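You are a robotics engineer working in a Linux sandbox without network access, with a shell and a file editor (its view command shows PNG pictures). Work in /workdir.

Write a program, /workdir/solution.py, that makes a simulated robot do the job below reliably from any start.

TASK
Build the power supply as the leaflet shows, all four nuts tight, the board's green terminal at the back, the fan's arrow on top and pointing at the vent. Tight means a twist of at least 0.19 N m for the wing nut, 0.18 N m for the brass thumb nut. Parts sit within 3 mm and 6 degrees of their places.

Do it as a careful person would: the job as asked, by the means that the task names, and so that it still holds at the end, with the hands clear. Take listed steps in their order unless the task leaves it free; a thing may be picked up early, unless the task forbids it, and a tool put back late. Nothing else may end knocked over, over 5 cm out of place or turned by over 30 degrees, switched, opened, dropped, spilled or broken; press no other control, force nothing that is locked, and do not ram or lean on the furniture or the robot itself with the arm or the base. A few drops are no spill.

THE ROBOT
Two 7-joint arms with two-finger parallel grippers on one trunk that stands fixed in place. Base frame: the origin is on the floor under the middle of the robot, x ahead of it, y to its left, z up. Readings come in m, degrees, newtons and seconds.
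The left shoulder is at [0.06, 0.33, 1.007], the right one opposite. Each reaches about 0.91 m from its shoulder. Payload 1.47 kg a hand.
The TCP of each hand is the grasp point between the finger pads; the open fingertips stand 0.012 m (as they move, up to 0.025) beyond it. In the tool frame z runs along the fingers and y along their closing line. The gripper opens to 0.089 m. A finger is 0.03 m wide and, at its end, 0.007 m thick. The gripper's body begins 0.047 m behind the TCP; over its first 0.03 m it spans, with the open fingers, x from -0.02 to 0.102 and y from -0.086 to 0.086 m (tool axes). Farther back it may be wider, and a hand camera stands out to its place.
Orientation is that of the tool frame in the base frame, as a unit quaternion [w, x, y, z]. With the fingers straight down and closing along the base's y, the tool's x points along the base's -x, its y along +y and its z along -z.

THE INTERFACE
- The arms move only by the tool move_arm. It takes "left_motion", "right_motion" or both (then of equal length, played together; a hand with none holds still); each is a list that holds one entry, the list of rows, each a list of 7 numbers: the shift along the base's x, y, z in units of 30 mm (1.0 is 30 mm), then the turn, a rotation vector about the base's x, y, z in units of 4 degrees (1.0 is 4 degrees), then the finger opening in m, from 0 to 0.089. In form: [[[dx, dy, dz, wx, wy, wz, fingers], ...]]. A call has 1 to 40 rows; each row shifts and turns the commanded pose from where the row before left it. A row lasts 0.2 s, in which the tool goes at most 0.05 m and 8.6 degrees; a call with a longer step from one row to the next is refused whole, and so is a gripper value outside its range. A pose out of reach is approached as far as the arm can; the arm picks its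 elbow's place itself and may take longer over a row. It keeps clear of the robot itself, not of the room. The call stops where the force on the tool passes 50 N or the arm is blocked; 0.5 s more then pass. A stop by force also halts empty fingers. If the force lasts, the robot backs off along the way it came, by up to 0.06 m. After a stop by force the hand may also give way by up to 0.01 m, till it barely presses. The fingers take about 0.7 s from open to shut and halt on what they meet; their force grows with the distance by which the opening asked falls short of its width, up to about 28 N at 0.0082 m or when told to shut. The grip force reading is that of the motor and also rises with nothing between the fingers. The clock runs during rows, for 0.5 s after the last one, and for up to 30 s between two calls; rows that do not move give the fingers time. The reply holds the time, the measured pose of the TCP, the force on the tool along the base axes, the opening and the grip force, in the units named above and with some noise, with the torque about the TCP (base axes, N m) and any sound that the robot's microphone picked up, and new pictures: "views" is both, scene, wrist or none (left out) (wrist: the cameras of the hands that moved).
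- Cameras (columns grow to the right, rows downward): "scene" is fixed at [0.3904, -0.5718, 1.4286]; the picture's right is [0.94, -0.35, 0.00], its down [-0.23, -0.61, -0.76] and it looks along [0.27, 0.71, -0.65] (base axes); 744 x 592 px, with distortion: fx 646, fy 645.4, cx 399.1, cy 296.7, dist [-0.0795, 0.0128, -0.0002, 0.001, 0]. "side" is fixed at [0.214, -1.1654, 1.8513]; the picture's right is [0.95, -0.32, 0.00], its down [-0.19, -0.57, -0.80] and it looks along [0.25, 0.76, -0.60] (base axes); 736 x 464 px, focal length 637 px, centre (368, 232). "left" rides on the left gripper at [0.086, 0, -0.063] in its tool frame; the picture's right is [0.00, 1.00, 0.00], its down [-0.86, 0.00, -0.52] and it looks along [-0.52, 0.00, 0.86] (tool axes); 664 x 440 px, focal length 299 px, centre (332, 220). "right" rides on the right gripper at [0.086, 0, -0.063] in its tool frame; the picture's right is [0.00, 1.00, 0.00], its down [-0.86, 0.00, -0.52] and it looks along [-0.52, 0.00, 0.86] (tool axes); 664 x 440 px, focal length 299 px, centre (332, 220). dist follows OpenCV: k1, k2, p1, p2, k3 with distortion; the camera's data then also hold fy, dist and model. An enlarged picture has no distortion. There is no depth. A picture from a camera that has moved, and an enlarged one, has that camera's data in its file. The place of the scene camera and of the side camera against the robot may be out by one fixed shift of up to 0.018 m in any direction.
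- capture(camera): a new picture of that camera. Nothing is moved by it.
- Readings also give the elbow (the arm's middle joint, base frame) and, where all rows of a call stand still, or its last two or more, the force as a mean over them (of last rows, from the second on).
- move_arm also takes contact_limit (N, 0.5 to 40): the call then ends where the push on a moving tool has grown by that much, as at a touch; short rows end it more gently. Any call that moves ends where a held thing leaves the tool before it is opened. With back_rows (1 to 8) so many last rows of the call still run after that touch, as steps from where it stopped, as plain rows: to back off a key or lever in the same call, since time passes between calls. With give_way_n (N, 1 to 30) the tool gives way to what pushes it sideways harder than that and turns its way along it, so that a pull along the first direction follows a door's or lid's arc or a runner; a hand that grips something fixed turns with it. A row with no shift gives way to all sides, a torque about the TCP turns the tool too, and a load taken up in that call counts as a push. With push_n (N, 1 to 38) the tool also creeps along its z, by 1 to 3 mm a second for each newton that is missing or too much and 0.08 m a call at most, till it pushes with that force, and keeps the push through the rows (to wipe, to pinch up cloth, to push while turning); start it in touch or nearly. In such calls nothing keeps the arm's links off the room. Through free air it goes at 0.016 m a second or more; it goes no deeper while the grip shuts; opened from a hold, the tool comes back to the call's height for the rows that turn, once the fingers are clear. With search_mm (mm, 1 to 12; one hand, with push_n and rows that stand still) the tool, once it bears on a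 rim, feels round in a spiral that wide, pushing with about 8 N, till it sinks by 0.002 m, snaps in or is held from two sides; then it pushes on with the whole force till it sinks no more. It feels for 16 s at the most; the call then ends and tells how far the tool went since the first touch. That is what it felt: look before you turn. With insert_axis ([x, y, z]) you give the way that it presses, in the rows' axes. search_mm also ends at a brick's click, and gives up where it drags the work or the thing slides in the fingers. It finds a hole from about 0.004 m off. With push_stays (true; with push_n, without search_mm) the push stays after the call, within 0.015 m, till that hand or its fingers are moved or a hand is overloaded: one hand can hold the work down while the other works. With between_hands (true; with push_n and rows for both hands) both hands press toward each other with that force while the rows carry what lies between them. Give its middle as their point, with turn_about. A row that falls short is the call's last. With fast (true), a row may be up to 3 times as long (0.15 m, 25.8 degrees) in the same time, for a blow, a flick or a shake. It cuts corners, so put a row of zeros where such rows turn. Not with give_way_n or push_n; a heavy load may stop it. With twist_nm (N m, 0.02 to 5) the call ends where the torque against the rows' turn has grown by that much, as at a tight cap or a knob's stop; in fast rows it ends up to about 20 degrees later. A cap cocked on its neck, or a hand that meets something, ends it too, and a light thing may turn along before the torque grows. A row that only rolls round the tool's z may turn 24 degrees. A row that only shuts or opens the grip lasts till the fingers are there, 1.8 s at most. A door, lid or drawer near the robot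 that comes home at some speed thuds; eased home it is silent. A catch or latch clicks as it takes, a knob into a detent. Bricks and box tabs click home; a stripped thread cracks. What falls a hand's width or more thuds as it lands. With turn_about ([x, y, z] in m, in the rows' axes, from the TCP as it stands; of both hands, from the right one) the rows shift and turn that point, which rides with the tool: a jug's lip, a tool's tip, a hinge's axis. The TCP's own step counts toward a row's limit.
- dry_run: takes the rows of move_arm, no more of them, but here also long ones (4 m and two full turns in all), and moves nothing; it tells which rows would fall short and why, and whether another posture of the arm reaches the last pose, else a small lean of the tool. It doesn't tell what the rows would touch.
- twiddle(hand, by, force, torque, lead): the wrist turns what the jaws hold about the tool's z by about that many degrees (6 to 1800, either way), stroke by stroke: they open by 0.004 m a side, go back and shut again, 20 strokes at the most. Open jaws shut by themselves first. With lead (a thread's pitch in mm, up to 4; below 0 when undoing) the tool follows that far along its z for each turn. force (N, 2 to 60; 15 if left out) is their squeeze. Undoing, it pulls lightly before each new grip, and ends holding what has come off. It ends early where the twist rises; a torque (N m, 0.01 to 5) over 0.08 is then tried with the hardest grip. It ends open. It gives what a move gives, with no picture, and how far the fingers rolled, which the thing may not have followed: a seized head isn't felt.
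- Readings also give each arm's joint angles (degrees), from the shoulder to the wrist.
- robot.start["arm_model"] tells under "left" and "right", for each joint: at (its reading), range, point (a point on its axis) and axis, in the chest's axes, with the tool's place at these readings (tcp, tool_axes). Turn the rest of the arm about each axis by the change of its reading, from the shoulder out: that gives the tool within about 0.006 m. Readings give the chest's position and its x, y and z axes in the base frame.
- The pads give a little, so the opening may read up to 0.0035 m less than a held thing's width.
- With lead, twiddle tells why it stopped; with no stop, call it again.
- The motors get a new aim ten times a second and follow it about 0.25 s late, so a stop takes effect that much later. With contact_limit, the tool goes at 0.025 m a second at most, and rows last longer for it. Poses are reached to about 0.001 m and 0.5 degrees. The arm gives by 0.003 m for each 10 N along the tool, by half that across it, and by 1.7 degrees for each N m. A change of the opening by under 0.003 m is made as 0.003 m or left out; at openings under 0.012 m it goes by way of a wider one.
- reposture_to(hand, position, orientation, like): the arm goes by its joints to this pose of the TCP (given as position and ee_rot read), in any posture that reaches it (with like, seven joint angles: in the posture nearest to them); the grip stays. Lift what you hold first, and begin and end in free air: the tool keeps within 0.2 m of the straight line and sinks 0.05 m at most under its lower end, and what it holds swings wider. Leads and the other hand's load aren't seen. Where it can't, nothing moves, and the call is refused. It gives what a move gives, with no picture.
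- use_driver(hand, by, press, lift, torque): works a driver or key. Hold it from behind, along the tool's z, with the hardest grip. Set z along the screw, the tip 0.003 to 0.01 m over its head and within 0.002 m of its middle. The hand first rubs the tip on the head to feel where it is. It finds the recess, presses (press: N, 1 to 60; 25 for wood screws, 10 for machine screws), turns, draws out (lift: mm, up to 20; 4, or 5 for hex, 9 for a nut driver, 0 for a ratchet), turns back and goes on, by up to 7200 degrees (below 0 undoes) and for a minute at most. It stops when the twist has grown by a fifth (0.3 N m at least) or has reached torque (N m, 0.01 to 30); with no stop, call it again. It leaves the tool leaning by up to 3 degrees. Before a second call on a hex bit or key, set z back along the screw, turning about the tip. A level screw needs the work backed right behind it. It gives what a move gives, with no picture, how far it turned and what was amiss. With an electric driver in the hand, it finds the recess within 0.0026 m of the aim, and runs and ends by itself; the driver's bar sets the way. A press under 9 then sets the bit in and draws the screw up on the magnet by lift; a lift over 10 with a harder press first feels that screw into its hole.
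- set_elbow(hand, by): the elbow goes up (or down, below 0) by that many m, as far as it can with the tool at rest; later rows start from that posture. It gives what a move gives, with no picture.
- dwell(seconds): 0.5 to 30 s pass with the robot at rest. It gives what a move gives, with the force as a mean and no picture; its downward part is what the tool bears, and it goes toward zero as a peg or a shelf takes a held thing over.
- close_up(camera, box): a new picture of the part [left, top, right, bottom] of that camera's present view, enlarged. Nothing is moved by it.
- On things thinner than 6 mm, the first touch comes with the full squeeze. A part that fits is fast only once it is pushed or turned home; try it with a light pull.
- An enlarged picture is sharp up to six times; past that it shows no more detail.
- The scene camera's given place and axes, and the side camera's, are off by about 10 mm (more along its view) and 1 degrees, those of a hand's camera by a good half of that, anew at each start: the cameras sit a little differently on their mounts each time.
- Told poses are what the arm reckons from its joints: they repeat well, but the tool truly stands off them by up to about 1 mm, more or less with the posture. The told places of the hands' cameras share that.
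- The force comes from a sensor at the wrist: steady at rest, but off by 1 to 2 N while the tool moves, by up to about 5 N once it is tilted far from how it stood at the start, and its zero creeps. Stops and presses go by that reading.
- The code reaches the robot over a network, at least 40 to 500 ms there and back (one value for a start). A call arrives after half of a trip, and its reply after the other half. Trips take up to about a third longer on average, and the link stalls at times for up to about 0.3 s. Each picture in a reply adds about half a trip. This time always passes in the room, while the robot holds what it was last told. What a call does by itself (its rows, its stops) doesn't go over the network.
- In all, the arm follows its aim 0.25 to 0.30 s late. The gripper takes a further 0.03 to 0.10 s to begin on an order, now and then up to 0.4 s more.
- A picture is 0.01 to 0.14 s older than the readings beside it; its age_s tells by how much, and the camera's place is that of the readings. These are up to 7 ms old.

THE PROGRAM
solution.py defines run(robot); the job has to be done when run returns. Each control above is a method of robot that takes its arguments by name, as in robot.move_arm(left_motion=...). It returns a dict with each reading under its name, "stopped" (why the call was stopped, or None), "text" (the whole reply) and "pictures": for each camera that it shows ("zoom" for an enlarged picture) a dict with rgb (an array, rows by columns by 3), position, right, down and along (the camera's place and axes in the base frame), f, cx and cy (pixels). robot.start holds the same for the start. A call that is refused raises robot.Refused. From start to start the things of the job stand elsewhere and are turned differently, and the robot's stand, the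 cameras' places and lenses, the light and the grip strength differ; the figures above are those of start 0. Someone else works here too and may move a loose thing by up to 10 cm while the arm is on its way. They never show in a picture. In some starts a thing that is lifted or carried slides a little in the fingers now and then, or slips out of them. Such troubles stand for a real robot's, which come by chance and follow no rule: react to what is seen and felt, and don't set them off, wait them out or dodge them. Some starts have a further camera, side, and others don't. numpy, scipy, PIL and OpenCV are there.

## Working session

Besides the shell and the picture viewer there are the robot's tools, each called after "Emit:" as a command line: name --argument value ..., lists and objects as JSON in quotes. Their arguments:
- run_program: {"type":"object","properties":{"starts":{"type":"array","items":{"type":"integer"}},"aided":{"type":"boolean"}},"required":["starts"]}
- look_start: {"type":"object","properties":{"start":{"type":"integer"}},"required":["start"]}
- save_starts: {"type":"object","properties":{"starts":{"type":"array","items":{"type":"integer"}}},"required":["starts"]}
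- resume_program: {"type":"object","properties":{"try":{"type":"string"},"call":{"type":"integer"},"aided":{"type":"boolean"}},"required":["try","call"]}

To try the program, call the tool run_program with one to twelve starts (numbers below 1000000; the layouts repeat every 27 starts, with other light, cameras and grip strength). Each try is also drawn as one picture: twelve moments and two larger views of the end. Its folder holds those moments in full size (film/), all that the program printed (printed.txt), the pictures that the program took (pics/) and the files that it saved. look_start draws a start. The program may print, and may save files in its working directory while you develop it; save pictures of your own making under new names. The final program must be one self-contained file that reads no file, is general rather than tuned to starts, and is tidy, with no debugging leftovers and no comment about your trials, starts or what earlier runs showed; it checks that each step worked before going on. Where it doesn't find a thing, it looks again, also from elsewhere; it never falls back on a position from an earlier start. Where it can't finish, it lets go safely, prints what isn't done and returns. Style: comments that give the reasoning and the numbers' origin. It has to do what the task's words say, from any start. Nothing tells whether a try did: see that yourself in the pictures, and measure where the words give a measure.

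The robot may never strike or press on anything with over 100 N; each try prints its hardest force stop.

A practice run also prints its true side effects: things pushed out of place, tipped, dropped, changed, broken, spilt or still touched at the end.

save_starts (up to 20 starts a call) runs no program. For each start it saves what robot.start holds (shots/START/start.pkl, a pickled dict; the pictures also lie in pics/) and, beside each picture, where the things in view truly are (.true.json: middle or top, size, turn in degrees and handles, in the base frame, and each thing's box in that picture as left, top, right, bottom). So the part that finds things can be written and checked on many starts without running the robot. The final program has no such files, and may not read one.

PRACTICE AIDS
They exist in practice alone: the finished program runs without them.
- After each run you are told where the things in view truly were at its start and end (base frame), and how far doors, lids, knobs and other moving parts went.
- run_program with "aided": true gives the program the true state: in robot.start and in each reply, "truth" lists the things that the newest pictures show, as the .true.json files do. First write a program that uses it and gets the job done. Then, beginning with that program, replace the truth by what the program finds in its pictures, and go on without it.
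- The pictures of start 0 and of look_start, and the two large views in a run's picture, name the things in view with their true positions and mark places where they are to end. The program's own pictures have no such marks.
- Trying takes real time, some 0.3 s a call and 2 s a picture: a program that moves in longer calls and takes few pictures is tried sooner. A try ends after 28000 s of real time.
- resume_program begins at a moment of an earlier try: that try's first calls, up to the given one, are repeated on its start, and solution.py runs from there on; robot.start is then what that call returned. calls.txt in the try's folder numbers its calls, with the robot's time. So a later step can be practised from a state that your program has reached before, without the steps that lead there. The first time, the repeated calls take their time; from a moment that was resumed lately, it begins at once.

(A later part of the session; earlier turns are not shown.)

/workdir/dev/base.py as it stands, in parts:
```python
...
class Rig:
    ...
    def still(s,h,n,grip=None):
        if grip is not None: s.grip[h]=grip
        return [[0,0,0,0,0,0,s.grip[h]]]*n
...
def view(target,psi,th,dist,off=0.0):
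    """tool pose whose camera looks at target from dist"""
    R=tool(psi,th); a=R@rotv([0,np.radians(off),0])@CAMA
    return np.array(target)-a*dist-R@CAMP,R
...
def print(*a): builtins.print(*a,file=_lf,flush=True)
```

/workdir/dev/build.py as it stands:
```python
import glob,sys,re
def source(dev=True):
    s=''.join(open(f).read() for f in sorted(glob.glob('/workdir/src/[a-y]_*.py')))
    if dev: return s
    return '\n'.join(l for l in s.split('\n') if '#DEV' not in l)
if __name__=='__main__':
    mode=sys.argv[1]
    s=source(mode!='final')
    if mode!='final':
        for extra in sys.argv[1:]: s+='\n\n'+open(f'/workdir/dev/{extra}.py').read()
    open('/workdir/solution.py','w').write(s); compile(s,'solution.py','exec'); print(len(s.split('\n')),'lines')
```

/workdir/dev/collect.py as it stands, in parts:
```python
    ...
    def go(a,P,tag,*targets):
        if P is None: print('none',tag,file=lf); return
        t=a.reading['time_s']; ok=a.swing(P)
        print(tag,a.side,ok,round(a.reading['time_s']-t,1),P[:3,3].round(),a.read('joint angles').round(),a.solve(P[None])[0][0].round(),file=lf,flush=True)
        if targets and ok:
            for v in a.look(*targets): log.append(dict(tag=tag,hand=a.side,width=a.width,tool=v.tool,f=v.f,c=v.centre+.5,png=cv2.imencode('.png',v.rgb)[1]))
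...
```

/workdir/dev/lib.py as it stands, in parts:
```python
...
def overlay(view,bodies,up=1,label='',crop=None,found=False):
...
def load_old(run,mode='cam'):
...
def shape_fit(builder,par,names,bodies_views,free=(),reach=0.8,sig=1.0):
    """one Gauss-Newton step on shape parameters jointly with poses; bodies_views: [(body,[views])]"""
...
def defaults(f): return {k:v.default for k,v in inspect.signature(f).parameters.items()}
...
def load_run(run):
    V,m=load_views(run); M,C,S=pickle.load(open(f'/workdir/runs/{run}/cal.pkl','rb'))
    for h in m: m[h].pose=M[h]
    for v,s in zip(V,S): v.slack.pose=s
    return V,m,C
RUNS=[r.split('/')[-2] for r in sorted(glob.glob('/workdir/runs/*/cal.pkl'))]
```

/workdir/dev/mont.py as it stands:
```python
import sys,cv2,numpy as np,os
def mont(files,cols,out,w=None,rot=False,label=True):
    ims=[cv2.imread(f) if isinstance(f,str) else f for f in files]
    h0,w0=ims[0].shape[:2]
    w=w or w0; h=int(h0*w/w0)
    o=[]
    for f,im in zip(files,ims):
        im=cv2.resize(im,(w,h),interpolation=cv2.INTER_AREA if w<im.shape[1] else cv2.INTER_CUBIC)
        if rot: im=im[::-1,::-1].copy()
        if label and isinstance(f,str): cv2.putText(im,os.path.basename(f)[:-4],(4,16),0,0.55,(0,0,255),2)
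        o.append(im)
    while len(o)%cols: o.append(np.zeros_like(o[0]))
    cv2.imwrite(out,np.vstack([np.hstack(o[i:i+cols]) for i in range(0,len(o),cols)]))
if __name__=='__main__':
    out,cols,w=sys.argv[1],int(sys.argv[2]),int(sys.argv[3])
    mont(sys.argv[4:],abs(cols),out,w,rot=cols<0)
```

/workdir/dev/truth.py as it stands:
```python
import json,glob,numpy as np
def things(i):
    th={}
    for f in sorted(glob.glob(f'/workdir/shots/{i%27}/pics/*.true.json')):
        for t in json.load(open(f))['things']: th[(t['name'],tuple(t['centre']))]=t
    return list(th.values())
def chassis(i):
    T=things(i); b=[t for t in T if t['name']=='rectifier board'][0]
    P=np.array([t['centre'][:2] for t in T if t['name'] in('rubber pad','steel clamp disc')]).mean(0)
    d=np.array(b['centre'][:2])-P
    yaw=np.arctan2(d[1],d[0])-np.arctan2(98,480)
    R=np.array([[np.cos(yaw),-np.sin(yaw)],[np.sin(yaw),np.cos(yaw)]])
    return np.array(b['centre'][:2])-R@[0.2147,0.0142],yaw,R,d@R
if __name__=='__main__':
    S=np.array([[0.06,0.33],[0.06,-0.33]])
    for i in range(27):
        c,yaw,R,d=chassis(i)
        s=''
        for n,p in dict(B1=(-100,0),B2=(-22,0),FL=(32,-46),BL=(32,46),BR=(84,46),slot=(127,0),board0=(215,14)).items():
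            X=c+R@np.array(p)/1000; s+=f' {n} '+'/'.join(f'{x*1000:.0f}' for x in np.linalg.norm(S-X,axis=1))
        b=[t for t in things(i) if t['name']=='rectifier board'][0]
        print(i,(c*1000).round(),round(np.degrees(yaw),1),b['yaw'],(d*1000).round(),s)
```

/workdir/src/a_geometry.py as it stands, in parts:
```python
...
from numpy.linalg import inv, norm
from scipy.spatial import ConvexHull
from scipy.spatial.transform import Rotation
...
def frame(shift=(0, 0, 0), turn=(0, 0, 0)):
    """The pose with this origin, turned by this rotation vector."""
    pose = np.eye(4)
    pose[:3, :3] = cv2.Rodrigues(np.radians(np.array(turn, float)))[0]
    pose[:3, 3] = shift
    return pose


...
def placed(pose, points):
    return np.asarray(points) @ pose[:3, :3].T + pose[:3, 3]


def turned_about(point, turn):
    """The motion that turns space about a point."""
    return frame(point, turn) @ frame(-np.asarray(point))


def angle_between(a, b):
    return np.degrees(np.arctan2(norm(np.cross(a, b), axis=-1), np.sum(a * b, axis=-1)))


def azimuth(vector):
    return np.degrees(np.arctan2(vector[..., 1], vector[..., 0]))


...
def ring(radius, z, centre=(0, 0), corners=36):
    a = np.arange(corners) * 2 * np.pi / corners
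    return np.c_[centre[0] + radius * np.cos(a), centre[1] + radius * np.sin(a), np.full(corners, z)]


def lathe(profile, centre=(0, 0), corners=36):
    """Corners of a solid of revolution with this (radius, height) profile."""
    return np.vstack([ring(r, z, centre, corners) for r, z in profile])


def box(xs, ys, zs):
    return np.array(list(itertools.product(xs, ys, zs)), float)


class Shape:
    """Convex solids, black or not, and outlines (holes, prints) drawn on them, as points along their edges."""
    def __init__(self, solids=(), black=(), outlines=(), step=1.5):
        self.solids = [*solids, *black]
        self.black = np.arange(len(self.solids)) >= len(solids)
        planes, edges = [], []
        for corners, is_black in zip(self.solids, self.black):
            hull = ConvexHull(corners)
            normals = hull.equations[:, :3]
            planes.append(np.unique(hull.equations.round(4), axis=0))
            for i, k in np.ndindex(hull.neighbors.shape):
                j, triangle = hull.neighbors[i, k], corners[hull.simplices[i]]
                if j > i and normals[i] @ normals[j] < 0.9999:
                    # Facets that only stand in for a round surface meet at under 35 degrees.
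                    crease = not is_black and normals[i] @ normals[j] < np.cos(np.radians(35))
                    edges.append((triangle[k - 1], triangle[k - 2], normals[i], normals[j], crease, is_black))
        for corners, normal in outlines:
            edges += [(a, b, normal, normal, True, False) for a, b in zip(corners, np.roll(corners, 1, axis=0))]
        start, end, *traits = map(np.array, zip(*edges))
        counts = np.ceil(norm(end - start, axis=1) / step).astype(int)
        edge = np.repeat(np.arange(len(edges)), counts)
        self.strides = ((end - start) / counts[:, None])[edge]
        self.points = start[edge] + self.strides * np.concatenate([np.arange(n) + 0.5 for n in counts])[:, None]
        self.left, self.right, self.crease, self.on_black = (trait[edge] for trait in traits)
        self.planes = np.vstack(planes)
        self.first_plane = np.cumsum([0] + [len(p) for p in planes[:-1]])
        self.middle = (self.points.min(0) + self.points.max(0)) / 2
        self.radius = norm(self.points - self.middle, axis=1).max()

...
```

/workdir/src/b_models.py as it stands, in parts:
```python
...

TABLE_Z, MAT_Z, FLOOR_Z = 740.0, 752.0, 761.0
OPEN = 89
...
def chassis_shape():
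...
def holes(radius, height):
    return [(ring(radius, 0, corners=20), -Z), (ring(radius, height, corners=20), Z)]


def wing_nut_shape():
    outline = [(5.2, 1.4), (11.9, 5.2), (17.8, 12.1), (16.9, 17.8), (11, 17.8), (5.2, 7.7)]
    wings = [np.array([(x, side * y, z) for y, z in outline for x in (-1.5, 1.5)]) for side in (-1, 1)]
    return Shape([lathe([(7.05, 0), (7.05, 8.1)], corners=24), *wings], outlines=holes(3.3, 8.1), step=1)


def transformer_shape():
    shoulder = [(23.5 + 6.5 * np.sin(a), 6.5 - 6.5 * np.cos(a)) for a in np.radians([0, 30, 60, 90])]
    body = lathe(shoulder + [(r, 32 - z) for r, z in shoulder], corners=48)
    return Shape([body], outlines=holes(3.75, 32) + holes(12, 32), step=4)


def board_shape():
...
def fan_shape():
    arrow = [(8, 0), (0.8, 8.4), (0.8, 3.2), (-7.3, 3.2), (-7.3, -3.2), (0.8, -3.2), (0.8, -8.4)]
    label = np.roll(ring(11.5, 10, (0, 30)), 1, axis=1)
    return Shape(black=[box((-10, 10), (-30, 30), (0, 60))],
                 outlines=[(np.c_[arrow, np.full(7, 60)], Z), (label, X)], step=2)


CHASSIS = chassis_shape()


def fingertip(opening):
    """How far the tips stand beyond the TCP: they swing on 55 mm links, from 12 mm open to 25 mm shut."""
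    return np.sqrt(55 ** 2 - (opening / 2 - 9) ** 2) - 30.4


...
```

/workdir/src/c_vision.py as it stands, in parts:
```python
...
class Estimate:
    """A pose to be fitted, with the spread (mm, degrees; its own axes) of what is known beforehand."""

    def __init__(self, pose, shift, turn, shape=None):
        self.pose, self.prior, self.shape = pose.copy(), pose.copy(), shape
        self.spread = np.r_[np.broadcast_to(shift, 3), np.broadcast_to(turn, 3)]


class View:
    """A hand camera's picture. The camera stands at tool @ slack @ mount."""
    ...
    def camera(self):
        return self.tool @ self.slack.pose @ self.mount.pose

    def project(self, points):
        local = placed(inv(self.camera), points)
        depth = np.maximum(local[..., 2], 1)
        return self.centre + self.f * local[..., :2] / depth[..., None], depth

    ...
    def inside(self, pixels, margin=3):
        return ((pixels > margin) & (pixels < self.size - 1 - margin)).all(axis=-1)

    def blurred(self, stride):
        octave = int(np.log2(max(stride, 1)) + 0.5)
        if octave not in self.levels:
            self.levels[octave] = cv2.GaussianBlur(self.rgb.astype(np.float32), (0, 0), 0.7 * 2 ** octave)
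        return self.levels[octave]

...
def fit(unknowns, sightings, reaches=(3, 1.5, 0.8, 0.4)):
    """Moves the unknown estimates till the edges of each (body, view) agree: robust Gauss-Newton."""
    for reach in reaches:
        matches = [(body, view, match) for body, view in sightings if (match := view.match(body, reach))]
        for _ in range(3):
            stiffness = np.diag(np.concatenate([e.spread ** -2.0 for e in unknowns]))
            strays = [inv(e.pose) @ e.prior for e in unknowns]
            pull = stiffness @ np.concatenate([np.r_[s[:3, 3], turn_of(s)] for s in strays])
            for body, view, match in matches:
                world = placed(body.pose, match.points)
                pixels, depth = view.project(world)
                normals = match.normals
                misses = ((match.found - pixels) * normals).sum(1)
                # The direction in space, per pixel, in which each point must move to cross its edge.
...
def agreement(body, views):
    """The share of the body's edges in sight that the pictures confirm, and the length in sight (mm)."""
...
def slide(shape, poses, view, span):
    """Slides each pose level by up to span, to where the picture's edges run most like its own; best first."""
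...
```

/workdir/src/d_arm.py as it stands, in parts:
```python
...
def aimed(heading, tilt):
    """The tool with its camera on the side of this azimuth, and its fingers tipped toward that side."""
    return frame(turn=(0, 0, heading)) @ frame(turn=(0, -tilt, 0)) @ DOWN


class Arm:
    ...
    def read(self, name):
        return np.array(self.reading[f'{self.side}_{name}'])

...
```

View /tmp/m.png

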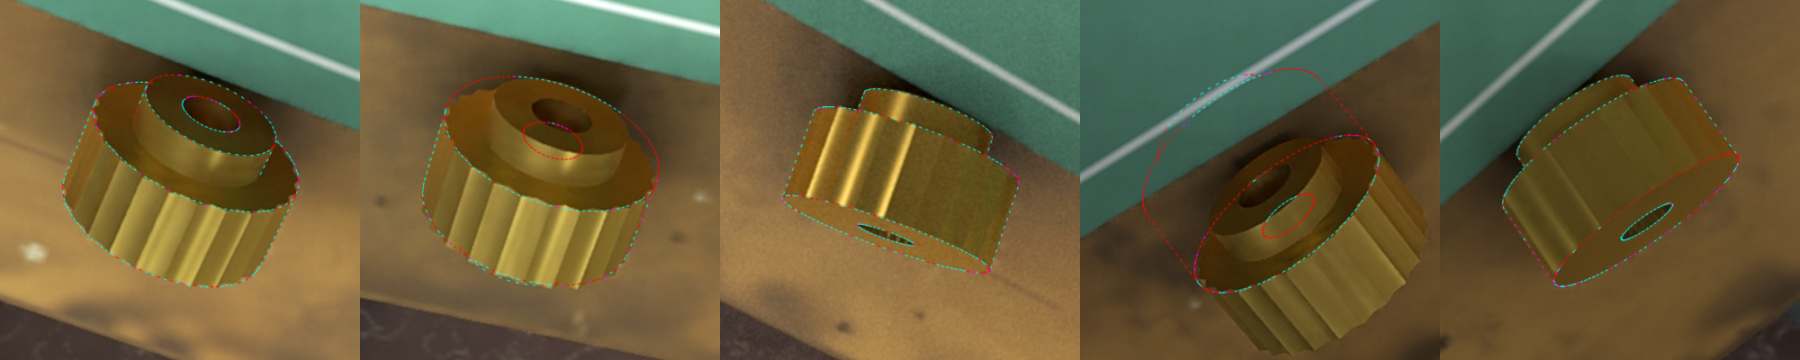

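```bash
cd /workdir; python - <<'E'
s=open('src/b_models.py').read()
s=s.replace('''def wing_nut_shape():''','''def washer_shape(radius, height, hole):
    return Shape([lathe([(radius, 0), (radius, height)], corners=24 + 12 * int(radius / 12))],
                 outlines=holes(hole, height), step=radius / 7)


def thumb_nut_shape():
    collar, head = lathe([(7.5, 0), (7.5, 4.5)], corners=24), lathe([(11.9, 4), (11.9, 14)])
    return Shape([collar, head], outlines=holes(3.3, 14))


def wing_nut_shape():''')
s=s.replace('''CHASSIS = chassis_shape()
''','''CHASSIS = chassis_shape()
MAT = box((-400, 400), (-200, 110), (MAT_Z - FLOOR_Z,))
TRAY = box((-145, 145), (-80, 80), (0,))
# The leaflet is an A3 sheet that leans back by 30 degrees; its origin is the middle of its foot.
LEAFLET = Shape([placed(frame(turn=(-30, 0, 0)), box((-210, 210), (0, 1), (0, 297)))], step=6)
''')
s=s.replace("TABLE_Z, MAT_Z, FLOOR_Z = 740.0, 752.0, 761.0","TABLE_Z, MAT_Z, FLOOR_Z = 740.3, 752.3, 761.0")
open('src/b_models.py','w').write(s)
E
cat > src/e_kinds.py <<'E'


# ---------------------------------------------------------------------------
# The kinds of part: how they may lie and how they can be held.
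# ---------------------------------------------------------------------------

def pinch(centre, width, patch, turn=(0, 0, 0), pitch=135, cost=0.0, firm=True):
    """A place for the jaws: they close along its y, and touch a patch of these half sizes along its x and z.

    Only a firm pinch keeps the part from swivelling when it is pushed home.
    """
    return SimpleNamespace(pose=frame(centre, turn), width=width, patch=patch, pitch=pitch, cost=cost, firm=firm)


def grips_of(place):
    """The poses of the tool, in the part's frame, that put enough of a pinch's patch between the pads."""
    spots = box(np.linspace(-1, 1, 7) * place.patch[0], (0,), np.linspace(-1, 1, 7) * place.patch[1])
    tip = fingertip(place.width)
    for pitch in range(-place.pitch, place.pitch + 1, 15):
        for depth, aside in itertools.product((1, 2, 3, 4.5, 6.5, 9, 13), (-9, 0, 9)):
            tool = aimed(0, pitch) @ frame((aside, 0, depth - tip))
            x, _, z = placed(inv(tool), spots).T
            # The rubber starts a millimetre up the finger.
            covered = np.mean((abs(x) < 13.5) & (z < tip - 1.1))
            if covered > 0.35:
                cost = place.cost + 2 * (1 - covered) + 1 / depth + abs(aside) / 30
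                yield place.pose @ tool, place.width, cost, place.firm


class Kind:
    """What the parts of one sort share.

    fold: how many ways round its axis it looks alike (0 for all). tilts: the tilts about its y at which it is
    looked for. lying: those at which it lies still. lean: how far off upright it still rights itself when let go.
    drops: the heights over its seat from which it may slide down by itself.
    """

    def __init__(self, name, shape, fold, pinches, tilts, lying=(), lean=0, drops=(0,), reversible=False):
        self.name, self.shape, self.fold, self.pinches = name, shape, fold, pinches
        self.lying, self.lean, self.drops, self.reversible = lying, lean, drops, reversible
        self.turns = np.array([frame(turn=(0, 0, yaw)) for yaw in range(0, 360, 360 // fold if fold else 15)])
        self.flip = turned_about(shape.middle, (0, 180, 0))
        self.attitudes = [attitude for tilt in tilts for attitude in self.all_round(tilt, 15)]
        tools, widths, costs, firm = zip(*(grip for place in pinches for grip in grips_of(place)))
        self.grips = np.rec.fromarrays([tools, widths, costs, firm],
                                       [('tool', float, (4, 4)), ('width', float), ('cost', float), ('firm', bool)])

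    def all_round(self, tilt, step):
        """The attitudes with this tilt that differ, a step of yaw apart."""
        span = 360 if tilt % 180 else 360 // self.fold if self.fold else 1
        return [frame(turn=(0, 0, yaw)) @ frame(turn=(0, tilt, 0)) for yaw in range(0, span, step)]

    def alike(self, pose):
        """The poses that cannot be told from this one; for a round part, one of them has its y level."""
        if not self.fold:
            pose = pose @ frame(turn=(0, 0, azimuth(pose[2])))
        poses = pose @ self.turns
        return np.vstack([poses, poses @ self.flip]) if self.reversible else poses


ENDWISE, CROSSWISE, ABOUT = (90, 0, 0), (0, 0, 90), (0, 0, 180)
SPACER = Kind('spacer', washer_shape(7.05, 14, 3.5), 0,
              [pinch((0, 0, 7), 14, (0, 6.5)), pinch((0, 0, 7), 14, (5, 5), ENDWISE, 180, 0.5, firm=False)],
              tilts=(0, 45, 90), lying=(90,), lean=20, drops=(0, 4, 8, 12), reversible=True)
THUMB_NUT = Kind('thumb nut', thumb_nut_shape(), 0,
                 [pinch((0, 0, 9), 23.6, (0, 4.5), pitch=180)] +
                 [pinch((0, 0, 7), 14, (5, 5), (side * 90, 0, 0), 180, 0.5, firm=False) for side in (-1, 1)],
                 tilts=(0, 25, 50, 90, 130, 180), lying=(90,), lean=15)
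WING_NUT = Kind('wing nut', wing_nut_shape(), 2,
                [pinch((0, 0, 4), 14, (0, 3.5), CROSSWISE, 60),
                 pinch((0, 0, 13.5), 35.6, (1.5, 1.5), pitch=180, cost=0.5, firm=False)],
                tilts=(0, 75, 106, 130, 180), lying=(106.3,), lean=25)
PAD = Kind('rubber pad', washer_shape(28, 3, 3.75), 0, [pinch((0, 0, 1.5), 56, (0, 1.3), pitch=45)],
           tilts=(0, 15), drops=(0, 3, 6, 10), reversible=True)
DISC = Kind('steel disc', washer_shape(24, 2, 3.75), 0, [pinch((0, 0, 1), 48, (0, 0.9), pitch=45)],
            tilts=(0, 15), drops=(0, 2), reversible=True)
TRANSFORMER = Kind('transformer', transformer_shape(), 0,
                   [pinch((0, 0, 16), 60, (0, 9)), pinch((0, 0, 16), 32, (9, 9), ENDWISE, 180, 0.5, firm=False)],
                   tilts=(0, 19, 90), lying=(90,), lean=10, reversible=True)
BOARD = Kind('board', board_shape(), 1,
             [pinch((0, 0, 1), 70.2, (8, 0.9), (0, 0, yaw), 45) for yaw in (-90, 90)], tilts=(0,), drops=(0, 2))
FAN = Kind('fan', fan_shape(), 1,
           [pinch((0, 0, 48), 60, (8, 9), (0, 0, yaw), 180) for yaw in (0, 180)] +
           [pinch((0, 0, 53), 20, (12, 5), (0, 0, yaw), 60, 0.5) for yaw in (-90, 90)] +
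           [pinch((0, 0, 30), 60, (8, 8), (side * 90, 0, 0), 180, 0.5, firm=False) for side in (-1, 1)],
           tilts=(0, -18, 18, -90, 90), lying=(-90, 90), lean=8, drops=(0, 10, 18))
LARGE, SMALL = (PAD, DISC, TRANSFORMER, BOARD, FAN), (SPACER, THUMB_NUT, WING_NUT)


class Part(Estimate):
    def __init__(self, kind, pose, shift=3, turn=15):
        super().__init__(pose, shift, turn, kind.shape)
        self.kind = kind

    @property
    def middle(self):
        return placed(self.pose, self.shape.middle)
E
cat > src/f_bench.py <<'E'


# ---------------------------------------------------------------------------
# The bench: what stands where, and finding parts on it.
# ---------------------------------------------------------------------------

class Relief:
    """The height of the bench and of the solids on it, mapped in the chassis frame, a millimetre to a cell."""

    def __init__(self, chassis, solids):
        self.into = frame((700, 400, 0)) @ inv(chassis)
        self.maps = {0: np.full((900, 1400), TABLE_Z, np.float32)}
        for corners in sorted(solids, key=lambda corners: corners[:, 2].max()):
            cv2.fillConvexPoly(self.maps[0], cv2.convexHull(self.cells(corners)), corners[:, 2].max())

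    def cells(self, points):
        return (points @ self.into[:2, :3].T + self.into[:2, 3] + 0.5).astype(np.int32)

    def height(self, points, margin=0):
        """The greatest height within the margin of each point; with a margin below 0, the least."""
        if margin not in self.maps:
            reach = cv2.getStructuringElement(cv2.MORPH_ELLIPSE, (2 * abs(margin) + 1,) * 2)
            self.maps[margin] = (cv2.dilate if margin > 0 else cv2.erode)(self.maps[0], reach)
        cells = self.cells(points)
        return self.maps[margin][cells[..., 1].clip(0, 899), cells[..., 0].clip(0, 1399)]

    def intrusion(self, points, poses, margin):
        """How deep the points, carried by each pose, lie in the relief; below 0, how far they clear it."""
        world = points @ np.swapaxes(poses[..., :3, :3], -1, -2) + poses[..., None, :3, 3]
        return (self.height(world, margin) - world[..., 2]).max(-1)

    def resting(self, shape, attitude, point):
        """The pose with this attitude that has the shape's middle over the point and touches down."""
        pose = frame(point) @ attitude @ frame(-shape.middle)
        return frame(Z * self.intrusion(shape.points, pose, 0)) @ pose


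class Bench:
    """What is known of the bench."""

    def __init__(self, chassis):
        self.chassis, self.leaflet = chassis, None
        self.loose, self.fitted, self.pedestals = [], [], []

    def point(self, x, y, z=0):
        return placed(self.chassis.pose, (x, y, z))

    def bodies(self, without=None):
        return [body for body in (self.chassis, *self.fitted, *self.loose) if body is not without]

    def screens(self, without=None):
        return [(body.shape, body.pose) for body in self.bodies(without)]

    def relief(self, bodies):
        solids = [placed(self.chassis.pose, level) for level in (MAT, TRAY)] + self.pedestals
        solids += [placed(body.pose, solid) for body in bodies for solid in body.shape.solids]
        if self.leaflet:
            solids += [placed(self.leaflet.pose, box((-215, 215), (0.577 * z - 12, 300), (z,)))
                       for z in range(10, 270, 10)]
        return Relief(self.chassis.pose, solids)

    def oddities(self, view):
        """A grid of points on the bench, and how much each differs in colour from the ground round it."""
        grid = placed(self.chassis.pose, np.dstack([*np.meshgrid(np.arange(-510, 490, 2), np.arange(-243, 230, 2)),
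                                                    np.zeros((237, 500))]))
        ground = self.relief([]).height(grid)
        grid[..., 2] = ground + 3
        pixels = view.project(grid)[0].astype(np.float32)
        colours = np.log(cv2.remap(view.blurred(1), pixels, None, cv2.INTER_LINEAR) + 8)
        shade = colours.mean(-1)
        hues = colours - shade[..., None]
        usual_shade = cv2.medianBlur(np.uint8(45 * shade), 31) / 45
        odd = np.full(ground.shape, np.inf)
        clear = view.inside(pixels) & (cv2.remap(self.covered(view), pixels, None, cv2.INTER_NEAREST) == 0)
        for level in (TABLE_Z, MAT_Z, FLOOR_Z):
            area = abs(ground - level) < 0.2
            if (area & clear).any():
                # Shadows change the shade much and the hue little. Near a step either ground may show.
                change = np.hypot(norm(hues - np.median(hues[area & clear], axis=0), axis=-1) / 0.25,
                                  (shade - usual_shade) / 0.7)
                near = cv2.dilate(np.uint8(area), np.ones((9, 9))) > 0
                odd[near] = np.minimum(odd, change)[near]
        return grid, np.where(clear & np.isfinite(odd), np.clip(odd - 0.3, 0, 1), 0)

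    def covered(self, view):
        """The pixels taken up by the fingers and by things that are known."""
        mask = np.zeros(view.rgb.shape[:2], np.uint8)
        bodies = self.bodies() + [self.leaflet] * bool(self.leaflet)
        solids = [placed(pose, solid) for shape, pose in [view.screens[0]] + [(b.shape, b.pose) for b in bodies]
                  for solid in shape.solids]
        for corners in solids + self.pedestals:
            cv2.fillConvexPoly(mask, cv2.convexHull(view.project(corners)[0].clip(-9e3, 9e3).astype(np.int32)), 1)
        return cv2.dilate(mask, np.ones((9, 9)))

    def recognise(self, view, point, kinds, span, guesses=()):
        """The part, of one of these kinds, that best explains the picture near the point; None if none does."""
        ground = self.relief([self.chassis, *self.fitted])
        trials = list(guesses)
        for kind in kinds:
            level = np.r_[point[:2], ground.height(point, -5)]
            poses = [frame(level) @ attitude @ frame(-kind.shape.middle) for attitude in kind.attitudes]
            poses = [frame(Z * (level[2] - placed(pose, kind.shape.points)[:, 2].min())) @ pose for pose in poses]
            found = slide(kind.shape, poses, view, span)
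            trials += [Part(kind, pose) for _, pose in found[:3 + len(found) // 8]]
        for count, reaches in ((None, (2.5, 1.2)), (4, (1.5, 0.8, 0.4))):
            trials = trials[:count]
            for part in trials:
                self.set_down(part, view, ground)
                fit([part], [(part, view)], reaches)
                part.merit = self.merit(part, view, ground)
            trials.sort(key=lambda part: -part.merit)
        self.last_trials = trials  #DEV
        return trials[0] if trials and trials[0].merit > 0.45 else None

    @staticmethod
    def gap(part, ground):
        """How far the part floats over the ground (or lies in it, below 0), giving it the benefit of the doubt."""
        low, high = (-ground.intrusion(part.shape.points, part.pose, margin) for margin in (2, -2))
        # Pads, discs and the board are laid out on pedestals 11 to 13 mm high.
        low -= 14 * (part.kind in (PAD, DISC, BOARD))
        return max(low, 0) + min(high, 0)

    def set_down(self, part, view, ground):
        """One picture tells distance poorly: moves the part along its line of sight till it rests."""
        ray = part.middle - view.camera[:3, 3]
        part.pose = frame(ray / abs(ray[2]) * np.clip(self.gap(part, ground), -15, 15)) @ part.pose
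        part.prior = part.pose.copy()

    def merit(self, part, view, ground):
        share, length = agreement(part, [view])
        # A few stray edges, seen past the fingers or the picture's rim, prove nothing.
        return share * min(1, length / (4 * part.shape.radius)) - 0.02 * abs(self.gap(part, ground))
E
cat > dev/tfind.py <<'E'
import sys; sys.path.insert(0,'/workdir/dev')
from lib import *
import truth
NAMES={'nylon spacer':SPACER,'brass thumb nut':THUMB_NUT,'wing nut':WING_NUT,'rubber pad':PAD,'steel clamp disc':DISC,'ring transformer':TRANSFORMER,'rectifier board':BOARD,'cooling fan':FAN}
def mosaic(v):
    im=cv2.resize(v.rgb,None,fx=3,fy=3,interpolation=cv2.INTER_CUBIC); f=v.f*3; c=(v.centre+.5)*3-.5
    for t in v.tiles:
        s=f/t.f; M=np.c_[np.eye(2)*s,c-s*t.centre]; w=cv2.warpAffine(t.rgb,M,im.shape[1::-1],borderMode=cv2.BORDER_REPLICATE); k=cv2.warpAffine(np.ones(t.rgb.shape[:2],np.uint8),M,im.shape[1::-1],flags=cv2.INTER_NEAREST)>0; im[k]=w[k]
    return im,f,c
def zoom(v,M,p,r,screens):
    im,f,c=M; px,d=v.project(p); px=(px+.5)*3-.5; h=int(r*f/d); x0,y0=np.clip(px.astype(int)-h,0,np.array(im.shape[1::-1])-2*h)
    return View(dict(rgb=im[y0:y0+2*h,x0:x0+2*h].copy(),f=f,cx=c[0]+.5-x0,cy=c[1]+.5-y0),v.tool,v.slack,v.mount,v.screens+screens)
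if __name__=='__main__':
  ims=[]
  for run in sys.argv[2:]:
    i=int(run.split('start')[1]); V,m,C=load_run(run); B=Bench(Estimate(C,0,0,CHASSIS)); S=[v for v in V if v.tag=='survey']; Ms=[mosaic(v) for v in S]; t0=time.process_time(); out=''
    for t in truth.things(i):
        p=np.array(t['centre'])*1000; k=NAMES[t['name']]; j=min(range(4),key=lambda j:abs(S[j].project(p)[0][0]-332)); big=k in LARGE
        q=p+np.random.default_rng(0).normal(0,8 if big else 3,3); q[2]=755
        z=zoom(S[j],Ms[j],q,95 if big else 35,B.screens())
        r=B.recognise(z,q,LARGE if big else SMALL,35 if big else 12); b=B.last_trials[0]
        e=b.middle-p; tl=angle_between(Z,b.pose[:3,2]); dt=abs(tl-t['tilt']); dt=min(dt,abs(180-tl-t['tilt'])) if k.reversible else dt
        other=max([x.merit for x in B.last_trials if x.kind is not k]+[0])
        bad=r is None or b.kind is not k or norm(e)>3.5 or dt>12
        out+=f' {k.name[:2]}{b.merit:.2f}'+(f'/{other:.2f}' if other>.35 else '')
        if bad: print('  BAD',i,t['name'],t['tilt'],b.kind.name,round(b.merit,2),e,round(tl)); ims.append(overlay(z,[b],2,f'{i} {k.name}',crop=1.8))
    print(i,out,round(time.process_time()-t0))
  if ims: mont(ims,5,sys.argv[1],300)
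E
python dev/tfind.py /tmp/m1.png 012_start84 012_start88 012_start91 > /tmp/o1 & python dev/tfind.py /tmp/m2.png 012_start94 012_start101 012_start107 > /tmp/o2; wait; cat /tmp/o1 /tmp/o2; python -c "
import cv2,numpy as np
cv2.imwrite('/tmp/m.png',np.vstack([cv2.imread(f'/tmp/m{i}.png') for i in (1,2)]))"
```

```text
  BAD 84 steel clamp disc 0 steel disc 0.83 [ 0.27  0.73 -4.22] 3
  BAD 84 steel clamp disc 0 steel disc 0.73 [ 0.88 -0.59 -5.45] 0
  BAD 84 rectifier board 0 board 0.52 [  7.49   3.41 -10.55] 2
  BAD 84 wing nut 76 wing nut 0.46 [-2.96 -1.44 -1.24] 93
  BAD 84 brass thumb nut 0 thumb nut 0.8 [-1.04  1.62 -2.53] 14
  BAD 84 brass thumb nut 0 thumb nut 0.83 [ 1.15  0.88 -2.24] 14
84  ru0.93 tr0.59 st0.83 ru0.97 tr0.65 st0.73 sp0.91/0.49 sp0.93 sp0.93 sp0.83 bo0.52 fa0.63 wi0.46/0.42 wi0.72 th0.80 th0.83 13
  BAD 88 steel clamp disc 0 steel disc 0.86 [ 0.99 -0.48 -3.73] 5
  BAD 88 brass thumb nut 90 spacer 0.4 [-3.93  3.2  -5.01] 91
88  ru0.94 tr0.69/0.40 st0.86 ru0.71 tr0.58 st0.86 sp0.68 sp0.71 sp0.94/0.50 sp0.93 bo0.87 fa0.95 wi0.73 wi0.66 th0.40/0.40 th0.94 12
  BAD 91 ring transformer 19 transformer 0.42 [ 0.06  0.31 -0.42] 20
91  ru0.93 tr0.42 st0.78 ru0.81 tr0.50 st0.89 sp0.95 sp0.96 sp0.97 sp0.99/0.52 bo0.87 fa0.91 wi0.78 wi0.62 th0.79 th0.81 13
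  BAD 94 steel clamp disc 0 steel disc 0.74 [ 1.34  2.21 -3.92] 5
  BAD 94 wing nut 0 spacer 0.68 [ 0.6  -0.29 -1.83] 6
  BAD 94 brass thumb nut 0 thumb nut 0.79 [ 2.14 -1.99 -1.61] 16
94  ru0.95 tr0.64 st0.74 ru0.77 tr0.61/0.44 st0.93 sp0.83 sp0.97/0.68 sp0.91 sp0.89 bo0.86 fa0.93 wi0.78 wi0.68/0.68 th0.95 th0.79 14
  BAD 101 ring transformer 16 transformer 0.44 [-0.27  1.06 -2.21] 16
  BAD 101 steel clamp disc 0 steel disc 0.91 [-1.17  0.43 -1.32] 24
  BAD 101 wing nut 73 spacer 0.46 [ 3.71 -9.36 10.87] 85
  BAD 101 brass thumb nut 0 thumb nut 0.83 [-1.04 -2.31 -2.49] 13
101  ru0.92 tr0.54 st0.79 ru0.92 tr0.44 st0.91 sp0.93 sp0.90/0.51 sp0.85 sp0.93 bo0.86 fa0.99/0.47 wi0.46/0.46 wi0.75 th0.71/0.56 th0.83 12
  BAD 107 steel clamp disc 0 steel disc 0.89 [ 0.61  0.06 -3.59] 9
  BAD 107 cooling fan 19 fan 0.44 [-9.47  3.64  4.82] 4
  BAD 107 brass thumb nut 0 thumb nut 0.69 [-0.9   2.14 -1.25] 17
  BAD 107 brass thumb nut 0 thumb nut 0.79 [-1.15 -1.95 -1.13] 15
107  ru0.86 tr0.62 st0.75 ru0.96 tr0.50 st0.89 sp0.92 sp0.90/0.49 sp0.96/0.60 sp0.94 bo0.86/0.39 fa0.44 wi0.70/0.37 wi0.90 th0.69 th0.79 11
```

View /tmp/m.png

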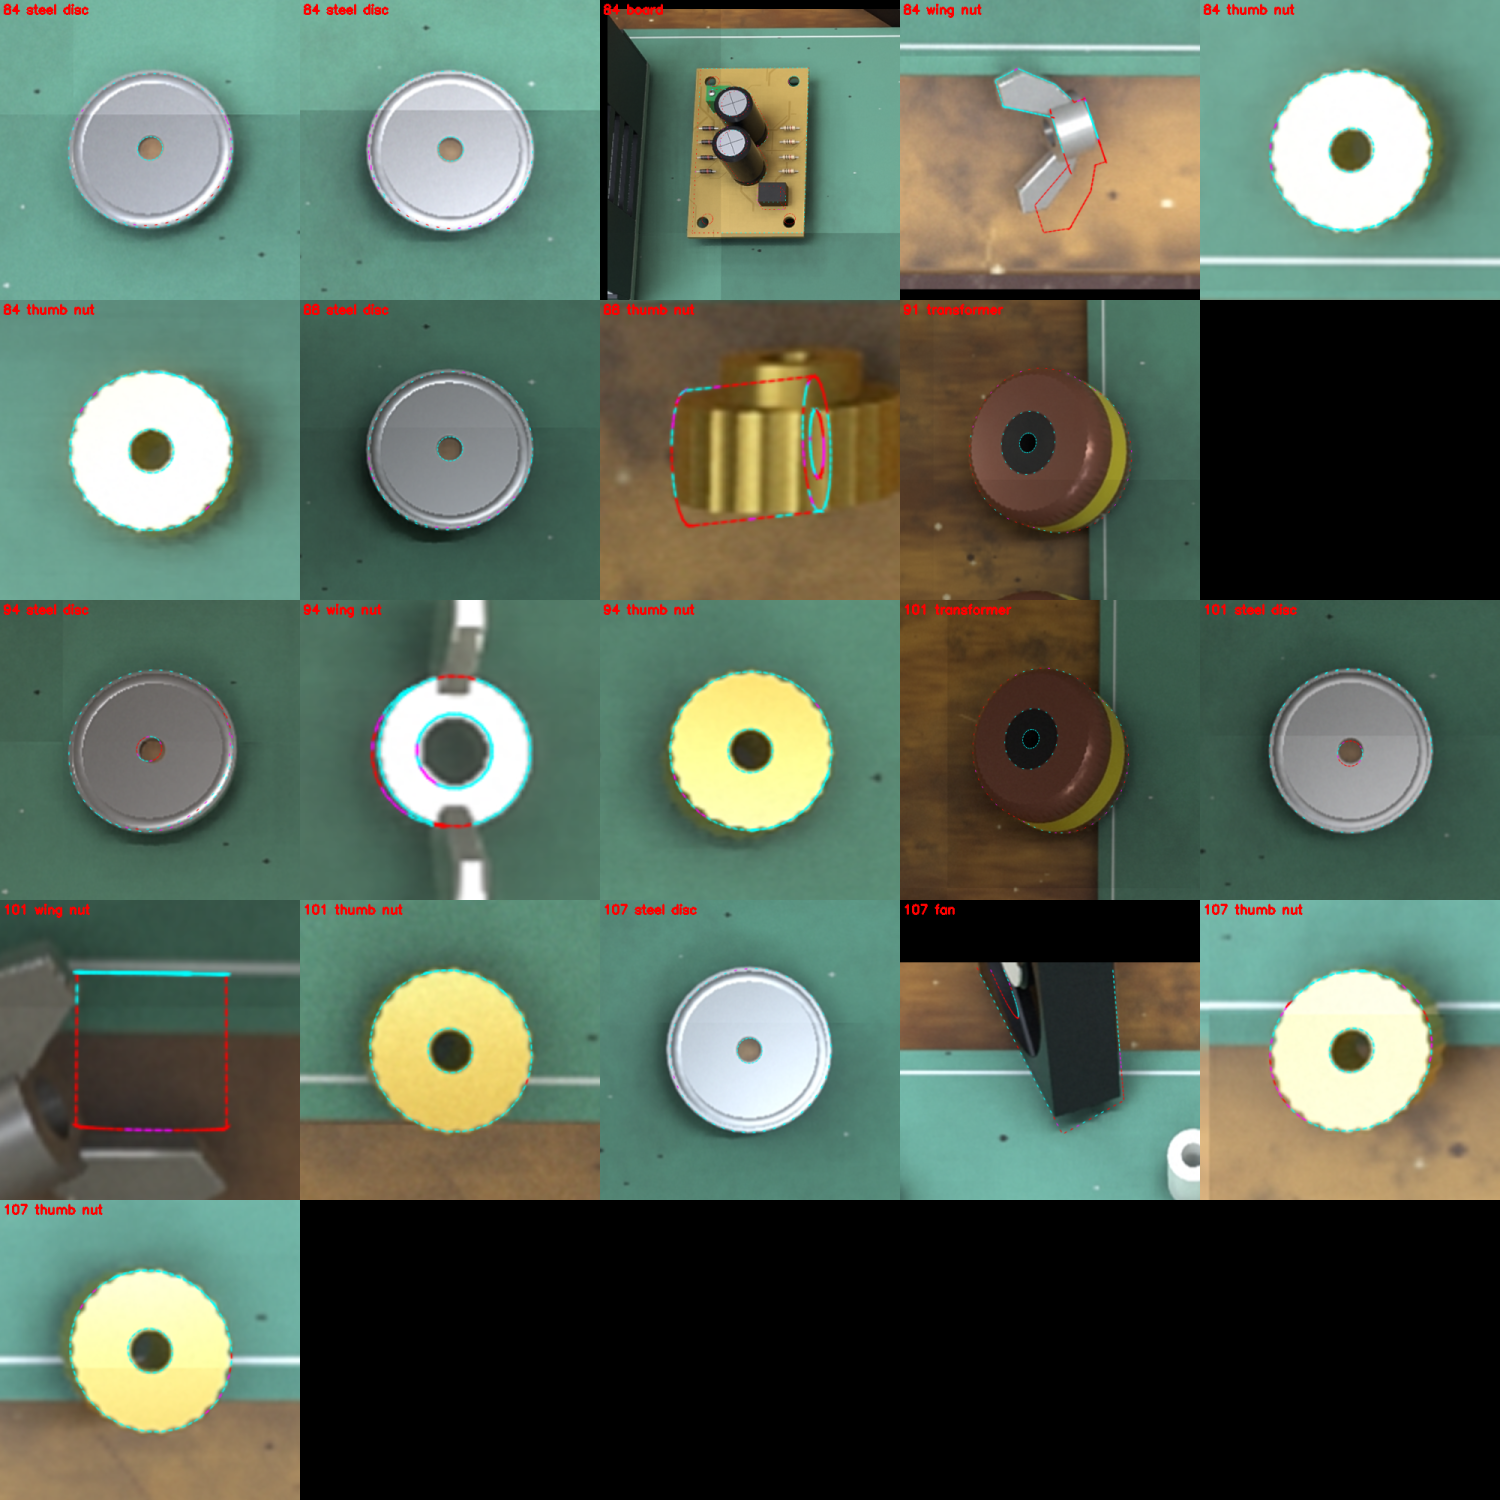

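```bash
cd /workdir; python - <<'E'
s=open('src/a_geometry.py').read()
s=s.replace('''        for corners, normal in outlines:
            edges += [(a, b, normal, normal, True, False) for a, b in zip(corners, np.roll(corners, 1, axis=0))]
''','''        for corners, normal in outlines:
            sides = zip(corners, np.roll(corners, 1, axis=0), np.broadcast_to(normal, corners.shape))
            edges += [(a, b, facing, facing, True, False) for a, b, facing in sides]
''')
open('src/a_geometry.py','w').write(s)
s=open('src/c_vision.py').read()
s=s.replace('''    """A pose to be fitted, with the spread (mm, degrees; its own axes) of what is known beforehand."""

    def __init__(self, pose, shift, turn, shape=None):
        self.pose, self.prior, self.shape = pose.copy(), pose.copy(), shape
        self.spread = np.r_[np.broadcast_to(shift, 3), np.broadcast_to(turn, 3)]
''','''    """A pose to be fitted, with the spread (mm, degrees; along the outer axes) of what is known beforehand."""

    def __init__(self, pose, shift, turn, shape=None):
        self.pose, self.prior, self.shape = pose.copy(), pose.copy(), shape
        self.spread = np.r_[np.broadcast_to(shift, 3), np.broadcast_to(turn, 3)]

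    def stiffness(self):
        weighted = np.kron(np.eye(2), self.pose[:3, :3]) / self.spread[:, None]
        return weighted.T @ weighted
''')
s=s.replace("stiffness = np.diag(np.concatenate([e.spread ** -2.0 for e in unknowns]))","stiffness = block_diag(*(e.stiffness() for e in unknowns))")
open('src/c_vision.py','w').write(s)
s=open('src/a_geometry.py').read().replace("from scipy.spatial import ConvexHull","from scipy.linalg import block_diag\nfrom scipy.spatial import ConvexHull"); open('src/a_geometry.py','w').write(s)
E
cat > /tmp/v.py <<'E'
import sys; sys.path.insert(0,'/workdir/dev')
from lib import *
from tfind import mosaic,zoom
import truth
def trafo(R=30.,c=6.5,h=32.,ch=6.5,b0=9.,b1=23.,Rb=30.2,ri=12.,rh=3.75):
    sh=[(R-c+c*np.sin(a),ch-ch*np.cos(a)) for a in np.radians([0,30,60,90])]
    return Shape([lathe(sh+[(r,h-z) for r,z in sh],corners=48)],outlines=holes(rh,h)+holes(ri,h)+[(ring(Rb,z,corners=48),ring(1,0,corners=48)) for z in(b0,b1)],step=4)
par=defaults(trafo); BV=[]; S=trafo()
for run in RUNS:
    V,m,C=load_run(run); i=int(run.split('start')[1]); Sv=[v for v in V if v.tag=='survey']
    for t in truth.things(i):
        if t['name']!='ring transformer': continue
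        p=np.array(t['centre'])*1000
        vs=[v for v in V if v.tag=='ring transformer' and norm(v.project(p)[0]-v.size/2)<60]+[zoom(v,mosaic(v),p,60,[]) for v in Sv if v.tiles and v.inside(v.project(p)[0],40)]
        if not vs: continue
        poses=[frame(p,(0,0,a))@frame(turn=(0,t['tilt'],0))@frame(-S.middle) for a in range(0,360,15)]
        P=max(poses,key=lambda P:agreement(Estimate(P,1,1,S),vs)[0]); b=Estimate(P,.5,10,S); fit([b],[(b,v) for v in vs]); BV.append((b,vs))
for k in range(4): out=shape_fit(trafo,par,list(par),BV,reach=2 if k<2 else .8)
print(out); print(np.array([agreement(b,v)[0] for b,v in BV]))
ims=[overlay(v[0],[b],2,crop=1.3) for b,v in BV[:5]]
def disc(R=24.,h=2.,ri=20.5,rh=3.75): return Shape([lathe([(R,0),(R,h)],corners=48)],outlines=holes(rh,h)+[(ring(ri,h,corners=48),Z)],step=3)
V,m=load_old('006_start0'); C=pickle.load(open('dev/cal2.pkl','rb')); print([(v.i,v.tag) for v in V if 'dis' in v.tag or 'pad' in v.tag])
ims+=[cv2.resize(v.rgb[:,112:552,::-1],(400,400)) for v in V if ('dis' in v.tag or 'pad' in v.tag) and v.f>300][:5]
mont(ims,5,'/tmp/m.png',380)
E
python /tmp/v.py
```

```text
R=30.05 c=6.31 h=32.34 ch=7.93 b0=10.66 b1=22.55 Rb=30.46 ri=11.96 rh=3.67
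[0.83 0.77 0.76 0.71 0.64 0.73 0.7  0.69 0.72 0.61 0.62 0.69 0.7  0.76]
[(65, 'disc'), (66, 'pad'), (69, 'disc'), (70, 'pad'), (73, 'disc'), (74, 'pad'), (77, 'disc'), (78, 'pad'), (90, 'disc'), (96, 'disc'), (97, 'pad'), (101, 'disc'), (102, 'pad'), (111, 'disc'), (112, 'pad')]
```

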